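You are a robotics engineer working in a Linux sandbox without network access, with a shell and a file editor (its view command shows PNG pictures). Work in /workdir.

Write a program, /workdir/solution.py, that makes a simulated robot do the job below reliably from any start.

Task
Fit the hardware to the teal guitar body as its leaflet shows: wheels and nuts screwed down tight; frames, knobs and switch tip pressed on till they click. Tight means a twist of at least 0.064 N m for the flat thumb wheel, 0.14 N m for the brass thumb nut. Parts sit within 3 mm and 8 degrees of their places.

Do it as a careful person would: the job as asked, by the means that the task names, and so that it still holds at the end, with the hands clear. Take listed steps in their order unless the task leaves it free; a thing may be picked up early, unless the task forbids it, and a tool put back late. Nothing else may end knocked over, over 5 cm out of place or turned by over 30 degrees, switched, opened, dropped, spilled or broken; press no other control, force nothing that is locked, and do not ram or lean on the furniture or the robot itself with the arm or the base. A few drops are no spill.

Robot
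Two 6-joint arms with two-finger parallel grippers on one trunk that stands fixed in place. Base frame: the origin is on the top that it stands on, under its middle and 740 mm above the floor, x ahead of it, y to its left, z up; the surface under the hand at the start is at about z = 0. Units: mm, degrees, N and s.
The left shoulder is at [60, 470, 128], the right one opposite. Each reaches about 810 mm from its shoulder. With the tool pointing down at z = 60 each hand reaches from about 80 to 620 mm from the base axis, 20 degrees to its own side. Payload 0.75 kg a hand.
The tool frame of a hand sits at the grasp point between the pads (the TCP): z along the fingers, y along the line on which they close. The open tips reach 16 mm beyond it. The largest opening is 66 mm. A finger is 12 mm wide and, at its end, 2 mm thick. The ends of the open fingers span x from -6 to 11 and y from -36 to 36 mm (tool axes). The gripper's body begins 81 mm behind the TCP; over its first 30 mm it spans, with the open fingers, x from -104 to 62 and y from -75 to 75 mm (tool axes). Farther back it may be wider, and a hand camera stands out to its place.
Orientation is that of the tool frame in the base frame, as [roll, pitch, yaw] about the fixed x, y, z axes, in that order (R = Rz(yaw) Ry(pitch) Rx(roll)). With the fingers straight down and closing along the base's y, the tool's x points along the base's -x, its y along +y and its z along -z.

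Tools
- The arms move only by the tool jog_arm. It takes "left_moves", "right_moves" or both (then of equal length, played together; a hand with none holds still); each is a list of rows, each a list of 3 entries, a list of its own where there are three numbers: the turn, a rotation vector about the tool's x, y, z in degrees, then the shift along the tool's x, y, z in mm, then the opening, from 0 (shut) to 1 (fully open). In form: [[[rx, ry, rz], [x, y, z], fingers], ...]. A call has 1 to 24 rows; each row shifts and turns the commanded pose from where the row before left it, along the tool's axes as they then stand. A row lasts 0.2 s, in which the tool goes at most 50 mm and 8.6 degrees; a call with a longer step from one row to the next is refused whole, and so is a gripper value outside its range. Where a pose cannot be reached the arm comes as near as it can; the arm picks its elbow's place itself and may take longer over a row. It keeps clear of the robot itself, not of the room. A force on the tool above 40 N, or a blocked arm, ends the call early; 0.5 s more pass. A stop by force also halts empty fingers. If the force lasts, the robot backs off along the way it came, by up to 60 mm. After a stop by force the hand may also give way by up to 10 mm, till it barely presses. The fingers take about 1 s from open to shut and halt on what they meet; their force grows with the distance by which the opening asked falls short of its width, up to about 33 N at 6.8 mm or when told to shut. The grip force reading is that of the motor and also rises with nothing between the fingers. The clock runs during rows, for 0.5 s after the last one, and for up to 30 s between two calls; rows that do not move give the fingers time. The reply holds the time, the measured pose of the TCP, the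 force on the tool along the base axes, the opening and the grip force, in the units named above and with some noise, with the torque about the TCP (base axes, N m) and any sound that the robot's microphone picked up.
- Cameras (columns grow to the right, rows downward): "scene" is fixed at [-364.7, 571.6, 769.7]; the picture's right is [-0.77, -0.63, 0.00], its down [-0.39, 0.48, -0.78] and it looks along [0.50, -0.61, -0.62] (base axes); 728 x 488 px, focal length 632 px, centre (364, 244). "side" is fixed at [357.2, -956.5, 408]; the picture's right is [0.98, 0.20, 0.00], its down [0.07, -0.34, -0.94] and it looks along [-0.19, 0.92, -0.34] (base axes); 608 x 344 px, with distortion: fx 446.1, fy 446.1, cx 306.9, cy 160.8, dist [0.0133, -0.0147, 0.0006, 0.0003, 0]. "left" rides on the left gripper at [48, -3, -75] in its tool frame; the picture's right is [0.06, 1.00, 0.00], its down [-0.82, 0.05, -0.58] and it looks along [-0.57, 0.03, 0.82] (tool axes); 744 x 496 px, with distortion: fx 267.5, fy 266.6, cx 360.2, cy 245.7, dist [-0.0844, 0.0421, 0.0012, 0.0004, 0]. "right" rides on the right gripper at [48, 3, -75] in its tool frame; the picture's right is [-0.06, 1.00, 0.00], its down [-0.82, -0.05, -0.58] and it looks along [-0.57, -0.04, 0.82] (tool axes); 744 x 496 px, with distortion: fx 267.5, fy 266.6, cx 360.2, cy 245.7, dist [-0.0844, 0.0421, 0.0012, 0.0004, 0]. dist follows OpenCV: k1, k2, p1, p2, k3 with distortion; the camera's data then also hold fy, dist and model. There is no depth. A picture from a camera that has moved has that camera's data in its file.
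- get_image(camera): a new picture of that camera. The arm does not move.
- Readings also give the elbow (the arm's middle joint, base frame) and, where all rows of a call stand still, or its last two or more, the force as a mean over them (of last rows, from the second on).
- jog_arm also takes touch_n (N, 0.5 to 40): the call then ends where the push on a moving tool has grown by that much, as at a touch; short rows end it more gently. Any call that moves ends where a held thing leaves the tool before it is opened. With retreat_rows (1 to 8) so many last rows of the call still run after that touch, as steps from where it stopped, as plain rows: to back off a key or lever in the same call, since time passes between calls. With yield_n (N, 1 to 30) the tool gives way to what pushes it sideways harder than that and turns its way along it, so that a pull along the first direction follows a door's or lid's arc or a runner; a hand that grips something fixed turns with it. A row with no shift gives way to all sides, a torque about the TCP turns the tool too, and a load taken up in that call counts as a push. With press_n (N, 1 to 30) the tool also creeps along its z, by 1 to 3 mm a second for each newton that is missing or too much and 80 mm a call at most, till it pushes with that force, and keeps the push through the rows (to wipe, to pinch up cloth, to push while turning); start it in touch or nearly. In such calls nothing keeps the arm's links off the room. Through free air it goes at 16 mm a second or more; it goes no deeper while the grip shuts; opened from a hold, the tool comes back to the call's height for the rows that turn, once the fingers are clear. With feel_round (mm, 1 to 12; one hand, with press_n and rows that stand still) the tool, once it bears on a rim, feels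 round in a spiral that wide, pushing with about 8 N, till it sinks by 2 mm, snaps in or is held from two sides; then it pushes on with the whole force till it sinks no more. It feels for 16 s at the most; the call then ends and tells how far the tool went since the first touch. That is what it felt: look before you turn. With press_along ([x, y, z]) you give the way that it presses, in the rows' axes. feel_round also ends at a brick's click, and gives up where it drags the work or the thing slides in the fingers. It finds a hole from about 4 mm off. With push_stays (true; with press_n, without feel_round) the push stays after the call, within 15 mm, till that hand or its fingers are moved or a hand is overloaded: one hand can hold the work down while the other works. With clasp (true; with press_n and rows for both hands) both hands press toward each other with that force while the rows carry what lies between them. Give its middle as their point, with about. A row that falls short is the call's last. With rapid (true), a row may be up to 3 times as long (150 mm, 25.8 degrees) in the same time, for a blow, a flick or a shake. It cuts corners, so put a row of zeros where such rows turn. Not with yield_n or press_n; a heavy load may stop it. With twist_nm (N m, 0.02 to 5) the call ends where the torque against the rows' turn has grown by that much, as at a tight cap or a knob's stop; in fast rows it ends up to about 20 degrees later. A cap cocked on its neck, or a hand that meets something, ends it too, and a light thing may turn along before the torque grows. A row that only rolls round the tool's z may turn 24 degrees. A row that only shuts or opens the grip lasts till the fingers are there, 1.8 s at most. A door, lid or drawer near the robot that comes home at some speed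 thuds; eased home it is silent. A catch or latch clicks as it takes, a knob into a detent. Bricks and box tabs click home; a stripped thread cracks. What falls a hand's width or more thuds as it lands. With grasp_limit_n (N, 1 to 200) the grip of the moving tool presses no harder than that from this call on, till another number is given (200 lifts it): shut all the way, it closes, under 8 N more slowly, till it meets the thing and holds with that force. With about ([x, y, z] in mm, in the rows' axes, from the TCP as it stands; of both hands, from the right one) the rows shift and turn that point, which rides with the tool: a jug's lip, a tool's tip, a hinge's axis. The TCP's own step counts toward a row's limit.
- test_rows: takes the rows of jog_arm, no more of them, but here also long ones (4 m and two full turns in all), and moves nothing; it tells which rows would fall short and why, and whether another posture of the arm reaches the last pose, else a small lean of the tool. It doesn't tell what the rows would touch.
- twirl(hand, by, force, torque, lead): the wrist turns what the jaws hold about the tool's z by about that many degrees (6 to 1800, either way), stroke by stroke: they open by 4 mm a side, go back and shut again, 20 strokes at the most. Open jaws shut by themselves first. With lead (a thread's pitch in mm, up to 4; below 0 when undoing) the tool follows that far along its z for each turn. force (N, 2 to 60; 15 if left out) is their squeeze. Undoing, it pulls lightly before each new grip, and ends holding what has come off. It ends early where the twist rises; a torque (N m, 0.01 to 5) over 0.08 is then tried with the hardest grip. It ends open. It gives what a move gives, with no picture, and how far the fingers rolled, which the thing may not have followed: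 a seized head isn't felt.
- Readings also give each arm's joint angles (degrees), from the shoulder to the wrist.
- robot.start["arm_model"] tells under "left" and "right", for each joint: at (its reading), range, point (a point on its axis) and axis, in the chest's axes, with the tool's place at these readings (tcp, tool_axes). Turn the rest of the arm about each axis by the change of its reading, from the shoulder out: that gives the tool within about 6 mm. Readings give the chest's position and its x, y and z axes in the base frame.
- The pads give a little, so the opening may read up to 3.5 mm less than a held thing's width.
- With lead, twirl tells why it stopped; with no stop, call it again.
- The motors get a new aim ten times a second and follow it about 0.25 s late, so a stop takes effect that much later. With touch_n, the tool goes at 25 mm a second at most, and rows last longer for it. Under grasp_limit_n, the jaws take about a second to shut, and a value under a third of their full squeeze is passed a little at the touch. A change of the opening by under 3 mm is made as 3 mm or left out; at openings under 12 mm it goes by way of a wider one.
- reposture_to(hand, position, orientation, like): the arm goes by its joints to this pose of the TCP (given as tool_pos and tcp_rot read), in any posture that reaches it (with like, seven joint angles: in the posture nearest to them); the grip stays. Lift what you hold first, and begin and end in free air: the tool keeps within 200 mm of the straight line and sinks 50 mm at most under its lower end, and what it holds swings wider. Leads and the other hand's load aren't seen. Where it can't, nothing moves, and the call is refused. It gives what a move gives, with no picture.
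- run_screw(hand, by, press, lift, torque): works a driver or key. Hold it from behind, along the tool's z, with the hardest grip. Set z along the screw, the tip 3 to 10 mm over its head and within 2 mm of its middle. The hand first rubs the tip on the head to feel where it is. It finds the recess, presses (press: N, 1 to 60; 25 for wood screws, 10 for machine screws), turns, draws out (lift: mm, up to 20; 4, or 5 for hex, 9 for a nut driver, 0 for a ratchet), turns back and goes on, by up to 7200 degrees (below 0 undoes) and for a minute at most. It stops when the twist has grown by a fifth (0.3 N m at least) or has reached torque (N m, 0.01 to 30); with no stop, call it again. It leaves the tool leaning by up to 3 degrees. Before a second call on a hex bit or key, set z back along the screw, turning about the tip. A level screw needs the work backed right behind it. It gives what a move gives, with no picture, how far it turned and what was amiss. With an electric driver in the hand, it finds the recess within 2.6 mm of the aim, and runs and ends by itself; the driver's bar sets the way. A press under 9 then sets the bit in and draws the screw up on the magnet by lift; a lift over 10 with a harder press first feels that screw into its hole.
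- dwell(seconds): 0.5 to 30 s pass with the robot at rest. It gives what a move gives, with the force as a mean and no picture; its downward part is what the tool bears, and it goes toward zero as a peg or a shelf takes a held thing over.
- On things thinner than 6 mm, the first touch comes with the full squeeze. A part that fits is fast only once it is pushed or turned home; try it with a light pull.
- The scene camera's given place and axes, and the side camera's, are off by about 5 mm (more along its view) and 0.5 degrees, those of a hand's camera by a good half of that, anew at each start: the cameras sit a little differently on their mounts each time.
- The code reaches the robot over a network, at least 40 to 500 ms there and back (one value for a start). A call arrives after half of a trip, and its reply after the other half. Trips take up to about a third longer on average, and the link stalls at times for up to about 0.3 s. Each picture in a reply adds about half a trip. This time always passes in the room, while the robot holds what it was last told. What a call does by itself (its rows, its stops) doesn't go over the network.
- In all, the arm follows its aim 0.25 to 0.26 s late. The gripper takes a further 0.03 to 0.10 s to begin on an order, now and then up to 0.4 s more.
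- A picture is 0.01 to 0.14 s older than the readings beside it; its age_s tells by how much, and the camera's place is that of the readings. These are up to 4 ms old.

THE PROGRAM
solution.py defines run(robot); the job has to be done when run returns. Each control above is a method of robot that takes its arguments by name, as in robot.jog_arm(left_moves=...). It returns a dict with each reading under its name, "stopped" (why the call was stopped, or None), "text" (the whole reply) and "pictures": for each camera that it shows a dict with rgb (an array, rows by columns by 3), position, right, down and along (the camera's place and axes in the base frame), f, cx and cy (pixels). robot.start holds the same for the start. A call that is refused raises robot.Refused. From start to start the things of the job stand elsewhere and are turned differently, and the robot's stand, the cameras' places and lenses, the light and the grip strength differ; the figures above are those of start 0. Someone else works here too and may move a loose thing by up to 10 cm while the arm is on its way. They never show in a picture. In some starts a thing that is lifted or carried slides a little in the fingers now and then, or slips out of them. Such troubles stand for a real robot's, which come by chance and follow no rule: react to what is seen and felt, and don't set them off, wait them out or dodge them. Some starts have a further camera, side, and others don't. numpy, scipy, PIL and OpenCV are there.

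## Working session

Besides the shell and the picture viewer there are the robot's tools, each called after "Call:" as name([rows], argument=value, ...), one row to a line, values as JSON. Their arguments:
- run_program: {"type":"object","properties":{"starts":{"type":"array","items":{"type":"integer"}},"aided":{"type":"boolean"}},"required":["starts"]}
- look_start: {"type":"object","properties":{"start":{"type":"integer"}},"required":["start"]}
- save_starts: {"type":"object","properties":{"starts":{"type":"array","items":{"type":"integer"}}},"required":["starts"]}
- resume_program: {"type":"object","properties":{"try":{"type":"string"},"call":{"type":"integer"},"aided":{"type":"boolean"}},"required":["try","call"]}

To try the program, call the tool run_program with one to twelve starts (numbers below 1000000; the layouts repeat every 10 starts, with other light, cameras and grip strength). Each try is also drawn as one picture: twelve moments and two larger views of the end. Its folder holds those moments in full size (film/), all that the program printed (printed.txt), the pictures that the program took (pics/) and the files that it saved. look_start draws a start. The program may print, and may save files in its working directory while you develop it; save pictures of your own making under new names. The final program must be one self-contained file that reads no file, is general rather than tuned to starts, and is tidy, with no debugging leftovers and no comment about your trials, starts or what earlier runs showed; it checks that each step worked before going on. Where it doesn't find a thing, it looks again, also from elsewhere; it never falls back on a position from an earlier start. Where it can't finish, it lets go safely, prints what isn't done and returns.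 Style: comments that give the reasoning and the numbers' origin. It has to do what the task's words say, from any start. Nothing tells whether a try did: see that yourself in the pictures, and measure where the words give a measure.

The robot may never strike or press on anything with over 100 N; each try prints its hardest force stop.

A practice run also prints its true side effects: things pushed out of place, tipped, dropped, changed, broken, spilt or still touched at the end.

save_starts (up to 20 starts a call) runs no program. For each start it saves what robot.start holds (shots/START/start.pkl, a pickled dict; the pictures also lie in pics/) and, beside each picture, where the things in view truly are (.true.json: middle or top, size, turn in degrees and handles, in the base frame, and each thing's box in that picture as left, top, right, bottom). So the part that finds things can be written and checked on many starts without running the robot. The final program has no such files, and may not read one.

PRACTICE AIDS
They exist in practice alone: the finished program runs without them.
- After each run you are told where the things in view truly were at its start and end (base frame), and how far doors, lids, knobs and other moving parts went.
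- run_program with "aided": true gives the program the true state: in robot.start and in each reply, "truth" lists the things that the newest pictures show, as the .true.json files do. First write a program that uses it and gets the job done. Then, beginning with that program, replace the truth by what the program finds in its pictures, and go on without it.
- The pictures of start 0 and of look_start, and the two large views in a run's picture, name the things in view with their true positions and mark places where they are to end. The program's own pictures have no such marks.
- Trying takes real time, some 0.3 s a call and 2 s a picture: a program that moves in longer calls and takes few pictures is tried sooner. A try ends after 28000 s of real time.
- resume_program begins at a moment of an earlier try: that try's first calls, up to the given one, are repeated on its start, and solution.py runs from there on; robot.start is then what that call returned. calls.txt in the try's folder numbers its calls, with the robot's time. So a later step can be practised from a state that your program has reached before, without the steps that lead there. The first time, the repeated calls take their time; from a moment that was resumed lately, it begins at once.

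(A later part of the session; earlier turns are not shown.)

```bash
cd /workdir && cat src/6_plan.py
```

```text
# ---------------------------------------------------------------- room for the hand

def block(*ranges, step=20):
    axes = [np.linspace(a, b, int((b - a) / step) + 2) for a, b in ranges]
    return np.stack(np.meshgrid(*axes), -1).reshape(-1, 3)


# Behind the fingers (tool axes): their rail, the camera, the housing opposite it, the wrist.
HAND_POINTS = np.vstack([block((-45, 62), (-75, 75), (-111, -81)), block((36, 62), (-15, 15), (-81, -68)),
                         block((-104, -45), (-25, 25), (-111, -84)),
                         block((-125, -45), (-25, 25), (-160, -111), step=28),
                         block((-35, 35), (-35, 35), (-235, -111), step=40)])


def finger_points(opening):
    """The fingers are wedges that widen all round from a tip of 9 by 2 mm."""
    return np.array([(x, side * (opening / 2 + y), 16.2 - s)
                     for s in (0, 4, 9, 15, 22, 30, 40, 52, 66, 82)
                     for x in np.linspace(-1 - 0.36 * s, 8 + 0.2 * s, 3)
                     for y in (0.1 * s, min(1.9 + 0.457 * s, 34)) for side in (-1, 1)])


def corner_points(shape):
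    return np.vstack([rim[0] for solid in shape.solids for rim in (solid.top, solid.foot)])


def underside(kind, T):
    return apply(T, corner_points(kind.shape))[:, 2].min()


def middle(kind, T):
    return apply(T, (0, 0, kind.height / 2))


def columns(shape, T):
    """Height and plan outline of each of a shape's solids."""
    solids = [apply(T, np.vstack([solid.top[0], solid.foot[0]])) for solid in shape.solids]
    return [(p[:, 2].max(), cv2.convexHull(p[:, :2].astype(np.float32))[:, 0]) for p in solids]


class Terrain:
    """A height map of all that the hand has to stay above.

    Nothing on the bench overhangs, so from a pose that is clear the way straight up is too.
    """

    CELL, CORNER, SIZE = 2.0, np.array([-300, -900]), (600, 900)

    def __init__(self, columns):
        heights = np.zeros(self.SIZE, np.float32)
        for height, outline in sorted(columns, key=lambda column: column[0]):
            cv2.fillPoly(heights, [self.cells(np.asarray(outline))[:, ::-1].copy()], float(height))
        # Things are grown by 2 mm for the fingers, which the camera guides, and by 10 mm for the rest.
        self.heights, self.near, self.wide = heights, self.grown(heights, 2), self.grown(heights, 10)

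    def grown(self, heights, radius):
        n = 2 * int(radius / self.CELL) + 1
        return cv2.dilate(heights, cv2.getStructuringElement(cv2.MORPH_ELLIPSE, (n, n)))

    def cells(self, points):
        cells = np.round((points[..., :2] - self.CORNER) / self.CELL).astype(np.int32)
        return cells.clip(0, np.array(self.SIZE, np.int32) - 1)

    def at(self, heights, points):
        cells = self.cells(np.asarray(points))
        return heights[cells[..., 0], cells[..., 1]]

    def offers(self, floor):
        """A map of where there is something to lie on at this height, give or take 10 mm sideways."""
        return self.grown((np.abs(self.heights - floor) < 2.5).astype(np.uint8), 10) > 0

    def room(self, heights, poses, points):
        """For each of an array of poses, the least height of its points over a map."""
        rooms = []
        for some in np.array_split(poses, len(poses) // 500 + 1):
            placed = points @ some[:, :3, :3].transpose(0, 2, 1) + some[:, None, :3, 3]
            rooms.append((placed[..., 2] - self.at(heights, placed)).min(1))
        return np.concatenate(rooms)


def raised(poses, heights):
    poses = poses.copy()
    poses[..., 2, 3] += heights
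    return poses


def apart(tools, T):
    """The angle between each of an array of poses and T; infinite for those that are somewhere else."""
    traces = (tools[..., :3, :3] * T[:3, :3]).sum((-2, -1))
    near = norm(tools[..., :3, 3] - T[:3, 3], axis=-1) < 18
    return np.where(near, np.arccos(((traces - 1) / 2).clip(-1, 1)), np.inf)


def strain(arm, tools, rise=0):
    """How ill each of an array of poses suits the arm; infinite if it, or rise above it, is out of reach.

    Small steps are coarse with the elbow stretched or the wrist straight, and with the elbow
    folded the hand is close to the arm's own foot.
    """
    q = arm.angles(raised(tools, rise)) / DEG
    cost = ((55 - q[:, 2]).clip(0) / 22) ** 2 + ((35 - q[:, 4]).clip(0) / 15) ** 2
    cost += ((q[:, 2] - 135).clip(0) / 15) ** 2
    cost += (q[:, 5] / 400) ** 2 + ((np.abs(q[:, 0]) - 68).clip(0) / 6) ** 2
    reached = arm.reaches(tools, 3 * DEG) & arm.reaches(raised(tools, rise), 3 * DEG)
    return np.where(reached, cost, np.inf)


def effort(arm, terrain, kind, tools, opening, rise):
    """The cost of working at each of an array of tool poses, and how far to stay above it.

    A slanting hand sees less well from where its camera is, and a crowded one may touch things.
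    The fingertips keep 2.5 mm over what a part lies on, as they sink a little on shutting and
    would bear in its stead; a thin part leaves less room for that.
    """
    clearance = min(2.5, (kind.height - 2.5) / 2.6)
    cost, lift = np.full(len(tools), np.inf), np.zeros(len(tools))
    some = (tools[:, 2, 2] < -np.cos(58 * DEG)) & (np.abs(tools[:, 2, 1]) < np.sin(37 * DEG))
    cost[some] = strain(arm, tools[some], rise)
    some = np.isfinite(cost)
    T, fingers = tools[some], finger_points(opening)
    lift[some] = (clearance - terrain.room(terrain.near, T, fingers)).clip(0)
    crowding = (-1.5 - terrain.room(terrain.wide, T, fingers)).clip(0, 8)
    headroom = terrain.room(terrain.wide, T, HAND_POINTS) + lift[some]
    slant, roll = np.arccos((-T[:, 2, 2]).clip(-1, 1)) / DEG, np.arcsin(T[:, 2, 1]) / DEG
    cost[some] += ((slant / 25) ** 2 + (roll / 10) ** 2 + (-T[:, 2, 0]).clip(0)
                   + lift[some] / 10 + (lift[some] - MOST_LIFT).clip(0) ** 2 + crowding / 8
                   + ((20 - headroom).clip(0) / 12) ** 2 + np.where(headroom < 6, np.inf, 0))
    return cost, lift


@lru_cache(None)
def grips(kind):
    """Tool poses in a part's axes: jaws across its width, at all slants about the closing line."""
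    frames = [shift(z=kind.grip)] + [shift(z=kind.grip) @ turn(2, np.pi)] * (kind.spins == 1)
    if kind.shape is PICKUP:   # one that has fallen on its side is taken by its top and its underside
        frames += [shift(z=kind.height / 2) @ turn(1, side * np.pi / 2) for side in (-1, 1)]
    return np.array([frame @ turn(2, np.pi / 2) @ turn(1, pitch * DEG) @ DOWN @ shift(*-PAD)
                     for frame in frames for pitch in range(-180, 180, 5)])


# By how much the jaws are wider than a part: to take it, to let it go, and at the least.
OPEN_GAP, RELEASE_GAP, SHUT_GAP = 14, 9, 3
PICK_RISE = 40      # from this far above its grip the camera finds a part
HOVERS = (32, 18, 9)   # from these heights over its place the camera guides a held part
MOST_LIFT = 3.5     # any higher than its grip, the pads would hardly cover a part
# A part that lies at start is taken at the tool pose pick, with the jaws open to opening and a
# width of span between them.  purpose is "fit", "regrip" or "shove"; it is put down at goal.
Transfer = namedtuple("Transfer", "cost arm start pick opening span goal purpose")


class Holds:
    """The ways to hold a part that lies at T: a row for each grip, a column for each of its spins."""

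    def __init__(self, arm, terrain, kind, T, gap=OPEN_GAP, rise=PICK_RISE):
        self.kind, self.parts = kind, spun(kind, T)
        cost, lift = effort(arm, terrain, kind, self.tools.reshape(-1, 4, 4), kind.width + gap, rise)
        # The grip lies above a part's middle, so that upside down it leaves more to spare.
        cost[lift > MOST_LIFT + (T[2, 2] < -0.5) * (2 * kind.grip - kind.height)] = np.inf
        self.cost, self.lift = (a.reshape(-1, kind.spins).astype(np.float32) for a in (cost, lift))

    @property
    def tools(self):
        return self.parts[None] @ grips(self.kind)[:, None]


def transfer(kind, picks, places, purpose):
    """The best arm and grip, from each arm's holds where the part is and where it is to be."""
    totals = {arm: picks[arm].cost.min(1) + places[arm].cost.min(1) for arm in picks}
    arm = min(totals, key=lambda arm: totals[arm].min())
    here, there, grip = picks[arm], places[arm], totals[arm].argmin()
    i, j = here.cost[grip].argmin(), there.cost[grip].argmin()
    pick = shift(z=max(here.lift[grip, i], there.lift[grip, j])) @ here.parts[i] @ grips(kind)[grip]
    return Transfer(totals[arm][grip], arm, here.parts[i], pick,
                    min(kind.width + OPEN_GAP, FULL_OPENING), kind.width, there.parts[j], purpose)


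def spun(kind, T):
    """The pose T turned in every way that leaves the part the same."""
    return np.array([T @ turn(2, 2 * np.pi * i / kind.spins) for i in range(kind.spins)])


def resting(kind, tilt):
    """The pose of a part that is tilted so and set down with its middle over the origin."""
    T = tilt @ shift(z=-kind.height / 2)
    return shift(z=-underside(kind, T)) @ T


def lying(kind):
    """A round part on its side, or a pickup on its end: half way to being turned over."""
    return resting(kind, turn(0, np.pi / 2))


def free_spots(terrain, kind):
    """Poses on the bench in which a part may be put down for a new grip."""
    yaws = np.arange(0, 2 * np.pi / kind.spins, 30 * DEG)
    rests = [turn(2, yaw) for yaw in yaws]
    if kind.shape is PICKUP or (kind.spins == ROUND and kind.height > 5):
        rests += [turn(2, yaw) @ lying(kind) for yaw in np.arange(12) * 30 * DEG]
    spots = [shift(x + 330, y) @ rest for x, y in grid((180, 60), (420, 60)) for rest in rests]
    rims = corner_points(kind.shape) * 1.2
    return [T for T in spots if not terrain.at(terrain.wide, apply(T, rims)).any()]


def stopovers(arms, bench, terrain, kind):
    """Each arm's holds at each free spot.  One that is shunned or by the mat is a last resort."""
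    for spot in free_spots(terrain, kind):
        holds = {arm: Holds(arm, terrain, kind, spot) for arm in arms}
        faults = bench.by_mat(kind, spot) + sum(norm(middle(kind, spot) - at) < 30 for at in bench.shunned)
        for each in holds.values():
            each.cost += 3 * DETOUR * faults
        yield holds


def seatings(arms, bench, terrain, step):
    """Each arm's holds for a part at a step's place."""
    kind, rise = step.kind, step.entry - step.seat + HOVERS[0]
    holds = {arm: Holds(arm, terrain, kind, bench.seat(step), SHUT_GAP, rise) for arm in arms}
    # The hand has to turn about a thread's axis.  A part twists out of a slanting grip when it is
    # pressed, and so does a pickup when it meets the rim of its cavity.
    steepest = {"screw": 2, "press": 22, None: 32 if kind.shape is PICKUP else 90}[step.finish] * DEG
    for each in holds.values():
        each.cost[each.tools[..., 2, 2] > -np.cos(steepest)] = np.inf
    return holds


def onward_costs(stops, places):
    """The cost of the way to a part's place from each of many spots, by way of up to two others."""
    def by_grip(holds):
        return np.concatenate([each.cost.min(1) for each in holds.values()])

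    costs, from_hand = np.array([by_grip(holds) for holds in stops]), by_grip(places)
    for _ in range(3):
        from_spot = (costs + from_hand).min(1)
        from_hand = np.minimum(from_hand, (costs + from_spot[:, None]).min(0) + DETOUR)
    return from_spot


def plan(arms, bench, part, step):
    """The next transfer of a part toward a step's place: straight there, or to a spot for a new grip."""
    kind, terrain = part.kind, bench.terrain(without=part)
    picks = {arm: Holds(arm, terrain, kind, part.pose) for arm in arms}
    places = seatings(arms, bench, terrain, step)
    for arm in arms:
        picks[arm].cost[:] += bench.mistrust(picks[arm].tools)
        if kind is SWITCH_RING and RING_RACK in bench.racks and part.pose[2, 3] > BOARD + 4:
            # The ribs under the ring reach its rim, and jaws that caught them would lift the whole
            # rack.  They leave the most room for jaws that close across the rack.
            picks[arm].cost[:] += 30 * (picks[arm].tools[..., :3, 1] @ bench.racks[RING_RACK][:3, 0]) ** 2
    stops = None
    for _ in range(30):
        best = transfer(kind, picks, places, "fit")
        if best.cost > DETOUR + 1 and any(np.isfinite(here.cost).any() for here in picks.values()):
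            stops = stops or list(stopovers(arms, bench, terrain, kind))
            for holds, onward in zip(stops, onward_costs(stops, places)):
                first = transfer(kind, picks, holds, "regrip")
                if first.cost + DETOUR + onward < best.cost:
                    best = first._replace(cost=first.cost + DETOUR + onward)
        if not np.isfinite(best.cost) or best.arm.allows(best.pick):
            return best
        here = picks[best.arm]
        here.cost[apart(here.tools, best.pick) < 12 * DEG] = np.inf   # the robot itself is in the way
    return best._replace(cost=np.inf)


def pinches(kind, T):
    """Rough grips on a part, askew or off its middle: their cost, tool poses, opening and span."""
    z = max(apply(T, (0, 0, kind.grip))[2], middle(kind, T)[2])
    slope = -T[:2, 2] / T[2, 2] if T[2, 2] > 0.7 else np.zeros(2)   # one that leans is higher at one end
    pieces = [kind.shape] + [Shape([bar]) for bar in kind.shape.solids if kind is CREAM_FRAME]
    slants = np.array([turn(2, flip) @ turn(1, pitch * DEG) @ DOWN @ shift(*-PAD)
                       for flip in (0, np.pi) for pitch in range(-55, 56, 5)])
    # A slanting finger passes beside the part for longer than it is wide: from first to last.
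    fingers = np.array([apply(slant, finger_points(0)) for slant in slants])
    low = fingers[..., 0] * (z + fingers[..., 2] < apply(T, corner_points(kind.shape))[:, 2].max() + 2)
    first, last = low.min(1, keepdims=True) - 2, low.max(1, keepdims=True) + 2
    for piece in pieces:
        rims = apply(T, corner_points(piece))
        centre, size, angle = cv2.minAreaRect(rims[:, :2].astype(np.float32))
        for yaw, (length, span) in ((angle, size), (angle + 90, size[::-1])):
            # Jaws that shut askew turn the part square.
            for askew in np.array([0, -18, 18, -27, 27, -35, 35, -45, 45, -55, 55]) * DEG:
                for along in (0, -0.25, 0.25, -0.4, 0.4) if length > 40 else (0, -0.25, 0.25):
                    at = standing(*centre, z, yaw * DEG) @ shift(along * length) @ turn(2, askew)
                    at[2, 3] += slope @ (at[:2, 3] - middle(kind, T)[:2])
                    x, y, _ = apply(inv(at), rims).T
                    widths = 2 * (np.abs(y) * ((x > first) & (x < last))).max(1)
                    openings = 3 * np.ceil((widths.clip(span) + RELEASE_GAP) / 3)
                    for opening in np.unique(openings[openings <= FULL_OPENING]):
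                        yield 8 * askew ** 2 + 4 * abs(along), at @ slants[openings == opening], opening, span


def on_guitar(kind, T):
    """Whether a part lies on the guitar: on a rack it is at 14 mm at most, in the neck pocket at 19."""
    return underside(kind, T) > 16.5


def shoves(bench, terrain, kind, T):
    """The ways to move a pinched part from T: arrays of displacements, each with a cost."""
    rims = corner_points(kind.shape)
    if on_guitar(kind, T):   # it would tip over an edge, so it is lifted down to the bench
        down = shift(*-middle(kind, T)[:2], -underside(kind, T))
        for x, y, yaw in grid((180, 60), (420, 60), (90 * DEG, 45 * DEG)):
            move = standing(x + 330, y, 0, yaw) @ down
            if not (terrain.at(terrain.wide, apply(move @ T, 1.3 * rims)).any()
                    or bench.by_mat(kind, move @ T)):
                yield move[None], abs(yaw)
        return
    for step in grid((140, 20), (140, 20), (0, 1)):
        way = np.array([shift(*s * step) for s in np.linspace(0, 1, 21)])
        if (30 < norm(step) < 150 and terrain.room(terrain.near, way[3:] @ T, rims).min() > -3
                and terrain.room(terrain.wide, way[-1:] @ T, rims)[0] > -3):
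            # The mat's edge stops a part that is drawn against it.
            before, after = (bench.over_mat(apply(move @ T, rims), 3).sum() for move in way[[0, -1]])
            yield way, norm(step) / 50 + 100 * (after > before)


def plan_shove(arms, bench, part, step):
    """For a part that no proper grip fits: pinch it and move it to a better spot."""
    kind, terrain, start = part.kind, bench.terrain(without=part), part.pose
    options = []
    for price, tools, opening, span in pinches(kind, start):
        for arm in arms:
            cost, lift = effort(arm, terrain, kind, tools, opening, PICK_RISE)
            picks, cost = raised(tools, lift), cost + price + bench.mistrust(tools)
            options += [Transfer(cost[i], arm, start, picks[i], opening, span, None, "shove")
                        for i in np.nonzero(np.isfinite(cost) & (lift < MOST_LIFT))[0]]
    spots, places = [], seatings(arms, bench, terrain, step)
    for way, price in shoves(bench, terrain, kind, start):
        picks = {arm: Holds(arm, terrain, kind, way[-1] @ start) for arm in arms}
        ease = min(transfer(kind, picks, places, "fit").cost,
                   *(holds.cost.min() + 2 * DETOUR for holds in picks.values()))
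        # If it cannot be taken there either, it had best get away from the trunk.
        spots.append((min(ease, 70 - (way[-1] @ start)[0, 3] / 10) + price, way))
    spots.sort(key=lambda spot: spot[0])
    for option in sorted(options, key=lambda option: option.cost)[:300:5]:
        for _, way in spots if option.arm.allows(option.pick) else []:
            tools = way @ option.pick
            cost, lift = effort(option.arm, terrain, kind, tools, option.opening, PICK_RISE)
            if np.isfinite(cost).all() and lift.max() < MOST_LIFT and option.arm.allows(tools[-1]):
                return option._replace(goal=way[-1] @ start)
    return None


DETOUR = 3.0                    # the cost of putting a part down and taking it up again
TRAVEL_HEIGHT = 90              # 20 mm over the tallest of the guitar's hardware
SIGHT = np.array([-0.33, 0, 0.944])   # tool axes; toward the part of the picture that the fingers leave free


def viewpoint(arm, terrain, point, distance, yaw, pitch=0.0):
    """A tool pose from which the camera sees the point, as near as may be to a yaw and pitch."""
    turns = grid((180 * DEG, 15 * DEG), (40 * DEG, 10 * DEG))
    tools = np.array([turn(2, yaw + a) @ turn(1, pitch + b) @ DOWN for a, b in turns])
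    tools[:, :3, 3] = point - tools[:, :3, :3] @ (arm.mount[:3, 3] + distance * SIGHT)
    cost = strain(arm, tools) / 4 + ((turns / (40 * DEG, 20 * DEG)) ** 2).sum(1)
    room = terrain.room(terrain.wide, tools, np.vstack([HAND_POINTS, finger_points(arm.opening)]))
    cost[room < 25] = np.inf
    for i in np.argsort(cost)[:12]:
        if np.isfinite(cost[i]) and arm.allows(tools[i]):
            return tools[i]
    raise NoWay("the camera cannot get to see it")


def parking(arm):
    """Out of the other hand's way and clear of the work, near to where the hands start."""
    return standing(300, 380 * np.sign(arm.shoulder[1]), 220) @ DOWN


def travel(arm, terrain, T, load=np.zeros((0, 3))):
    """Go up, swing over and come down at T.  load has the points of a held part, in tool axes."""
    points = np.vstack([HAND_POINTS, finger_points(arm.opening), load])
    margin = np.array([0, 2, 6, 2, 4, 0]) * DEG

    def overhead(P):
        lack = max(TRAVEL_HEIGHT - apply(P, points)[:, 2].min(), 0)
        options = raised(np.array([P] * 11), np.linspace(lack, 0, 11))
        return options[np.argmax(np.r_[arm.reaches(options[:-1], margin), True])]

    up, over = overhead(arm.tool), overhead(T)
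    first, last, park = arm.inverse(np.array([up, over, parking(arm)]))
    midway = arm.forward((first + last) / 2)
    # Near the leaflet there may be no room for the hand to roll; at its parking place there is.
    aside = [arm.forward(np.r_[park[:5], q[5]]) for q in (first, last)]
    for stops in ([], [shift(z=40) @ midway], [shift(z=90) @ midway], [parking(arm)], aside):
        q = arm.inverse(np.array([up] + stops + [over]))
        way = np.array([arm.forward(p) for a, b in zip(q, q[1:]) for p in np.linspace(a, b, 30)])
        room = terrain.room(terrain.wide, way, points)
        if room.min() > min(12, room[0] - 1, room[-1] - 1) and all(arm.reaches(P) for P in stops):
            arm.follow(arm.line(up, 30) + stops + [over] + arm.line(T, 30, over))
            return
    raise NoWay("the hand has no clear way")
```

```bash
cd /workdir && grep -n "=====" runs/044_start224/notes.txt | head -20; awk '/===== 4/{f=1} f' runs/044_start224/notes.txt | cut -c1-190 | head -90
```

```text
38:[131] ===== 0 silver pickup  
59:[164] ===== 1 black pickup  
79:[199] ===== 2 pickup frame  
105:[234] ===== 3 pickup frame  
128:[268] ===== 4 thumb wheel  
136:[291] ===== 4 thumb wheel  
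181:[378] ===== 5 thumb wheel  
203:[417] ===== 5 thumb wheel  
225:[457] ===== 5 thumb wheel  
247:[495] ===== 5 thumb wheel  
269:[533] ===== 5 thumb wheel  
291:[575] ===== 5 thumb wheel  
314:[616] ===== 6 tailpiece  
322:[635] ===== 6 tailpiece  
355:[681] ===== 7 bridge  
363:[700] ===== 7 bridge  
392:[742] ===== 7 bridge held 
406:[756] ===== 7 bridge held 
419:[771] ===== 7 bridge held 
428:[788] ===== 7 bridge  
[268] ===== 4 thumb wheel  
[270] plan thumb wheel right 1.0 (438.5 -333.8 12.1|-0.0 -0.0 -0.0) tool (441.4 -333.0 28.8|-0.0 0.0 15.0) fit 
[274] spot (0.09 -0.04 0.68|0.08 0.02 -0.00) z 12.8 0.94 69 T[436.0, -333.0] yaw -91.0 tilt 0 z [12.0, 18.0]
[277] spot (-0.01 -0.05 0.40|0.05 0.01 -0.00) z 13.2 0.97 69 T[436.0, -333.0] yaw -91.0 tilt 0 z [12.0, 18.0]
[282] at grip [ 0.73 -0.77  0.15]
[283] shut 16.6 [ 0.51 -0.88 -0.25]
[287] DROP (432.1 -297.7 112.7|-0.2 -0.6 21.3) T[434.0, -335.0] yaw -94.0 tilt 0 z [12.0, 18.0]
[287] TROUBLE dropped
[291] ===== 4 thumb wheel  
[306]    leaning thumb wheel (436.3 -336.1 13.1|-8.5 -4.4 0.6) 1.16 3 gaps 7.2 5.6
[306]    leaning thumb wheel (381.9 -334.3 13.5|-1.5 -6.2 5.1) 1.09 4 gaps -3.6 -5.7
[306]    leaning thumb wheel (381.1 -335.1 12.1|-7.9 2.0 -0.1) 1.13 4 gaps -5.4 -7.4
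[306]    leaning thumb wheel (379.0 -339.8 -1.6|-10.1 17.0 -2.1) 0.62 4 gaps -17.1 -22.9
[306]    leaning thumb wheel (437.4 -339.3 -1.7|-10.0 -0.0 0.4) 0.91 3 gaps -7.7 -9.3
[306]    leaning thumb wheel (436.7 -335.7 13.7|-4.2 -9.5 -2.1) 1.11 3 gaps 7.7 6.0
[306]    gone switch tip (364.2 -412.7 12.2|90.0 -0.0 -46.9) 0.19
[306]    rack (406.3 -393.9 -1.3|-0.0 0.6 89.5) 0.87 4
[306]    rack (449.6 -336.4 0.5|-0.1 -0.3 -0.6) 0.42 4
[306]    rack (537.9 -323.2 0.2|-0.2 0.0 94.2) 0.38 2
[306]    cand thumb wheel (436.1 -335.4 12.1|-0.1 -0.1 0.0) 1.07 0.0 0.5 3
[306]    cand thumb wheel (437.1 -336.3 6.2|-0.1 -0.1 -0.0) 1.04 0.01 1.5 4
[306]    cand switch tip (342.0 -393.2 6.2|90.1 -0.0 -5.1) 0.78 0.09 0.4 4
[306] seek thumb wheel ['(383.6 -332.6 12.2|0.0 -0.0 -0.0)', '(436.3 -336.1 13.1|-8.5 -4.4 0.6)'] T[379.0, -334.0] yaw -90.0 tilt 0 z [12.0, 18.0] T[434.0, -335.0] yaw -94.0 tilt 0 z [12.0, 
[308] plan thumb wheel right 1.0 (383.6 -332.6 12.2|0.0 -0.0 -0.0) tool (386.5 -331.9 28.9|-0.0 -0.0 15.0) fit 
[310] spot (1.14 -2.46 0.85|0.10 0.00 -0.00) z 13.0 0.95 69 T[379.0, -334.0] yaw -90.0 tilt 0 z [12.0, 18.0]
[313] spot (0.24 -0.10 0.31|0.07 0.00 -0.00) z 13.3 1.02 69 T[379.0, -334.0] yaw -90.0 tilt 0 z [12.0, 18.0]
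[317] at grip [-0.3   0.91 -0.16]
[318] shut 16.8 [-0.71  0.39 -0.76]
[321] in hand (0.05 -0.04 0.13|-0.02 0.44 0.00) 0.89 45 w 16.8
[321]   body (-0.36 1.49 -0.35|-0.01 -0.02 -0.00) 0.96 342
[323] in hand (0.06 -0.08 0.12|-0.05 0.34 0.01) 0.91 90 w 16.8
[323]   body (0.08 -0.05 -0.01|0.03 -0.01 -0.02) 0.95 307
[325] in hand (0.08 -0.07 0.10|-0.05 0.29 0.01) 0.91 135 w 16.8
[325]   body (0.02 -0.30 -0.51|0.00 0.00 0.02) 0.96 282
[326] hover [0.03 0.09 4.26]
[327]     lower 7.0 [-0.47 -0.59 -2.76] [1.  0.3 2.6]
[328]     lower 7.0 [ 0.12 -0.38 -9.78] [0.5 1.5 3. ]
[329]     lower 7.0 [  0.44   0.3  -15.49] [2.  2.  7.7]
[331]     lower 7.0 [  0.13   0.16 -15.6 ] [1.76 3.08 9.19]
[331] lowered [  0.22  -0.5  -15.6 ] of 15.7 T[303.0, -104.0] yaw -54.0 tilt 0 z [49.0, 55.0]
[333] pull 4 [-0.   0.1  0.1] [ 0.91  2.07 -8.44]
[338]   body (-0.01 -0.03 0.38|-0.16 -0.02 -0.02) 0.9 183
[338] regrip [ 3.07 -0.43 -1.03] T[303.0, -104.0] yaw 142.0 tilt 0 z [48.0, 54.0]
[342]   again [ 0.52 -0.23 -0.15]
[344] stroke left 597 tw 0.07 w 16.6 [1.8 2.6 8.3] T[303.0, -104.0] yaw -173.0 tilt 0 z [48.0, 54.0]
[348]   body (0.07 0.25 -0.14|-0.03 -0.03 0.02) 0.86 162
[348] regrip [-0.12  0.63  1.72] T[303.0, -104.0] yaw -160.0 tilt 0 z [48.0, 54.0]
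[350] stroke left 278 tw 0.14 w 16.6 [4.1 5.2 0.6] T[303.0, -104.0] yaw -127.0 tilt 0 z [47.0, 53.0]
[354]   body (0.02 -0.49 0.24|-0.00 0.02 -0.00) 0.86 159
[354] regrip [ 0.14 -1.28  3.42] T[303.0, -104.0] yaw -127.0 tilt 0 z [47.0, 53.0]
[358]   again [-0.47 -0.19  0.41]
[360] stroke left 31 tw 0.08 w 16.6 [1.2 0.5 4.6] T[303.0, -104.0] yaw -12.0 tilt 0 z [46.0, 52.0]
[375] tight -14 [0.07 0.08 0.08 0.09 0.15 0.15 0.17 0.22 0.2  0.19 0.2  0.3 ] 16.6 x 3.3 T[303.0, -104.0] yaw -55.0 tilt 0 z [46.0, 52.0]
[378] ===== 5 thumb wheel  
[379] plan thumb wheel right 1.3 (436.3 -336.1 13.1|-8.5 -4.4 0.6) tool (432.9 -331.5 29.1|2.9 9.1 135.5) fit 
[382] spot (-1.43 2.42 -0.06|6.59 20.79 -129.31) z 11.2 1.02 61 T[432.0, -335.0] yaw -93.0 tilt 0 z [12.0, 18.0]
[383] plan thumb wheel right 1.2 (433.6 -335.4 12.8|-9.1 2.9 -86.1) tool (439.2 -336.6 28.7|0.5 9.5 -10.8) fit 
[386] spot (-0.30 2.16 0.50|1.37 25.26 -149.70) z 11.3 1.18 61 T[432.0, -335.0] yaw -93.0 tilt 0 z [12.0, 18.0]
[387] plan thumb wheel right 1.3 (435.8 -335.5 12.9|-9.6 0.6 107.3) tool (435.9 -335.3 29.9|-0.6 -9.6 17.4) fit 
[389] spot (0.80 -1.20 1.32|-1.14 -16.10 -97.35) z 12.5 0.93 72 T[432.0, -335.0] yaw -93.0 tilt 0 z [12.0, 18.0]
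[390] plan thumb wheel right 1.5 (434.7 -336.7 14.0|9.3 -0.5 -171.4) tool (434.0 -331.1 30.0|0.5 9.3 98.7) fit 
[392] spot (-0.35 2.08 -0.72|1.26 24.26 -148.10) z 11.4 1.16 63 T[432.0, -335.0] yaw -93.0 tilt 0 z [12.0, 18.0]
[393] plan thumb wheel right 1.2 (434.1 -334.9 13.0|-9.3 0.5 -141.5) tool (438.1 -338.8 29.0|2.9 8.9 -36.2) fit 
[395] spot (-0.18 2.01 0.40|6.74 20.42 -129.96) z 11.5 1.16 63 T[432.0, -335.0] yaw -93.0 tilt 0 z [12.0, 18.0]
[396] plan thumb wheel right 1.3 (435.8 -335.9 13.1|-8.9 3.0 101.6) tool (430.2 -335.4 29.1|0.6 9.4 176.9) fit 
[399] spot (-0.04 1.38 1.08|1.76 27.69 -167.51) z 12.4 1.02 52 T[432.0, -335.0] yaw -93.0 tilt 0 z [12.0, 18.0]
[400] plan thumb wheel right 1.1 (434.3 -335.9 13.9|-9.4 0.6 -83.0) tool (440.0 -335.3 29.9|0.6 9.4 7.1) fit 
[403] spot (0.22 1.25 -0.69|-1.57 -26.29 158.81) z 11.5 1.18 61 T[432.0, -335.0] yaw -93.0 tilt 0 z [12.0, 18.0]
[404] plan thumb wheel right 1.3 (435.4 -335.9 13.0|-9.4 0.5 78.0) tool (429.9 -334.6 29.0|0.5 9.4 168.1) fit 
[407] spot (-0.07 1.18 0.85|-1.54 -27.85 168.06) z 12.1 0.85 54 T[432.0, -335.0] yaw -93.0 tilt 0 z [12.0, 18.0]
[408] plan thumb wheel right 1.2 (434.1 -335.7 13.7|-9.4 0.5 -111.7) tool (439.4 -338.0 29.6|0.5 9.4 -21.6) fit 
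[411] spot (0.28 1.55 -0.58|-1.12 -25.17 151.09) z 11.3 1.18 64 T[432.0, -335.0] yaw -93.0 tilt 0 z [12.0, 18.0]
[412] plan thumb wheel right 1.2 (435.4 -336.5 12.8|-9.5 0.3 41.5) tool (431.7 -332.2 28.8|0.3 9.5 131.6) fit 
[415] spot (-0.63 1.68 0.21|0.85 23.11 -138.85) z 11.2 1.1 64 T[432.0, -335.0] yaw -93.0 tilt 0 z [12.0, 18.0]
[415] TROUBLE it could not be got into a hand
[417] ===== 5 thumb wheel  
[418] plan thumb wheel right 1.1 (433.8 -335.7 12.8|-9.4 0.4 -99.2) tool (439.4 -336.7 28.8|0.4 9.4 -9.2) fit 
[420] spot (0.14 1.79 0.53|-0.98 -26.30 158.23) z 11.4 1.18 60 T[432.0, -335.0] yaw -93.0 tilt 0 z [12.0, 18.0]
[421] plan thumb wheel right 1.2 (435.6 -336.1 13.0|-9.4 0.3 61.2) tool (430.6 -333.3 29.0|0.3 9.4 151.2) fit 
[424] spot (-0.48 1.71 0.07|1.04 23.48 -140.68) z 11.2 0.99 63 T[432.0, -335.0] yaw -93.0 tilt 0 z [12.0, 18.0]
[425] plan thumb wheel right 1.1 (433.9 -335.7 12.8|-9.4 0.5 -81.5) tool (439.5 -335.0 28.8|0.5 9.4 8.6) fit 
[428] spot (0.02 1.55 0.51|1.41 24.90 -149.29) z 11.5 1.18 62 T[432.0, -335.0] yaw -93.0 tilt 0 z [12.0, 18.0]
[429] plan thumb wheel right 1.3 (435.5 -335.5 13.0|-9.5 0.6 127.2) tool (430.8 -338.8 29.0|0.6 9.5 -142.7) fit 
[432] spot (-0.64 1.14 0.65|1.54 23.36 -139.67) z 11.9 1.1 64 T[432.0, -335.0] yaw -93.0 tilt 0 z [12.0, 18.0]
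[433] plan thumb wheel right 1.3 (434.9 -336.7 13.5|-9.5 0.7 -14.4) tool (437.8 -332.0 29.5|-4.2 8.5 45.3) fit 
[436] spot (-1.33 1.45 -0.87|-12.22 25.84 -170.89) z 10.8 1.18 65 T[432.0, -335.0] yaw -93.0 tilt 0 z [12.0, 18.0]
[437] plan thumb wheel right 1.4 (434.9 -334.9 12.3|-8.6 -3.9 142.7) tool (432.4 -340.0 28.3|-4.0 8.6 -127.9) fit 
[440] spot (-0.94 1.32 1.38|-11.66 26.13 -171.41) z 11.9 1.0 65 T[432.0, -335.0] yaw -93.0 tilt 0 z [12.0, 18.0]
[441] plan thumb wheel right 1.5 (434.8 -336.7 13.4|-8.7 -3.7 -31.1) tool (437.3 -332.0 29.5|-5.9 7.4 43.2) fit 
[444] spot (-0.10 2.33 -3.88|8.80 -10.89 82.66) z 7.7 1.18 66 T[432.0, -335.0] yaw -93.0 tilt 0 z [12.0, 18.0]
```

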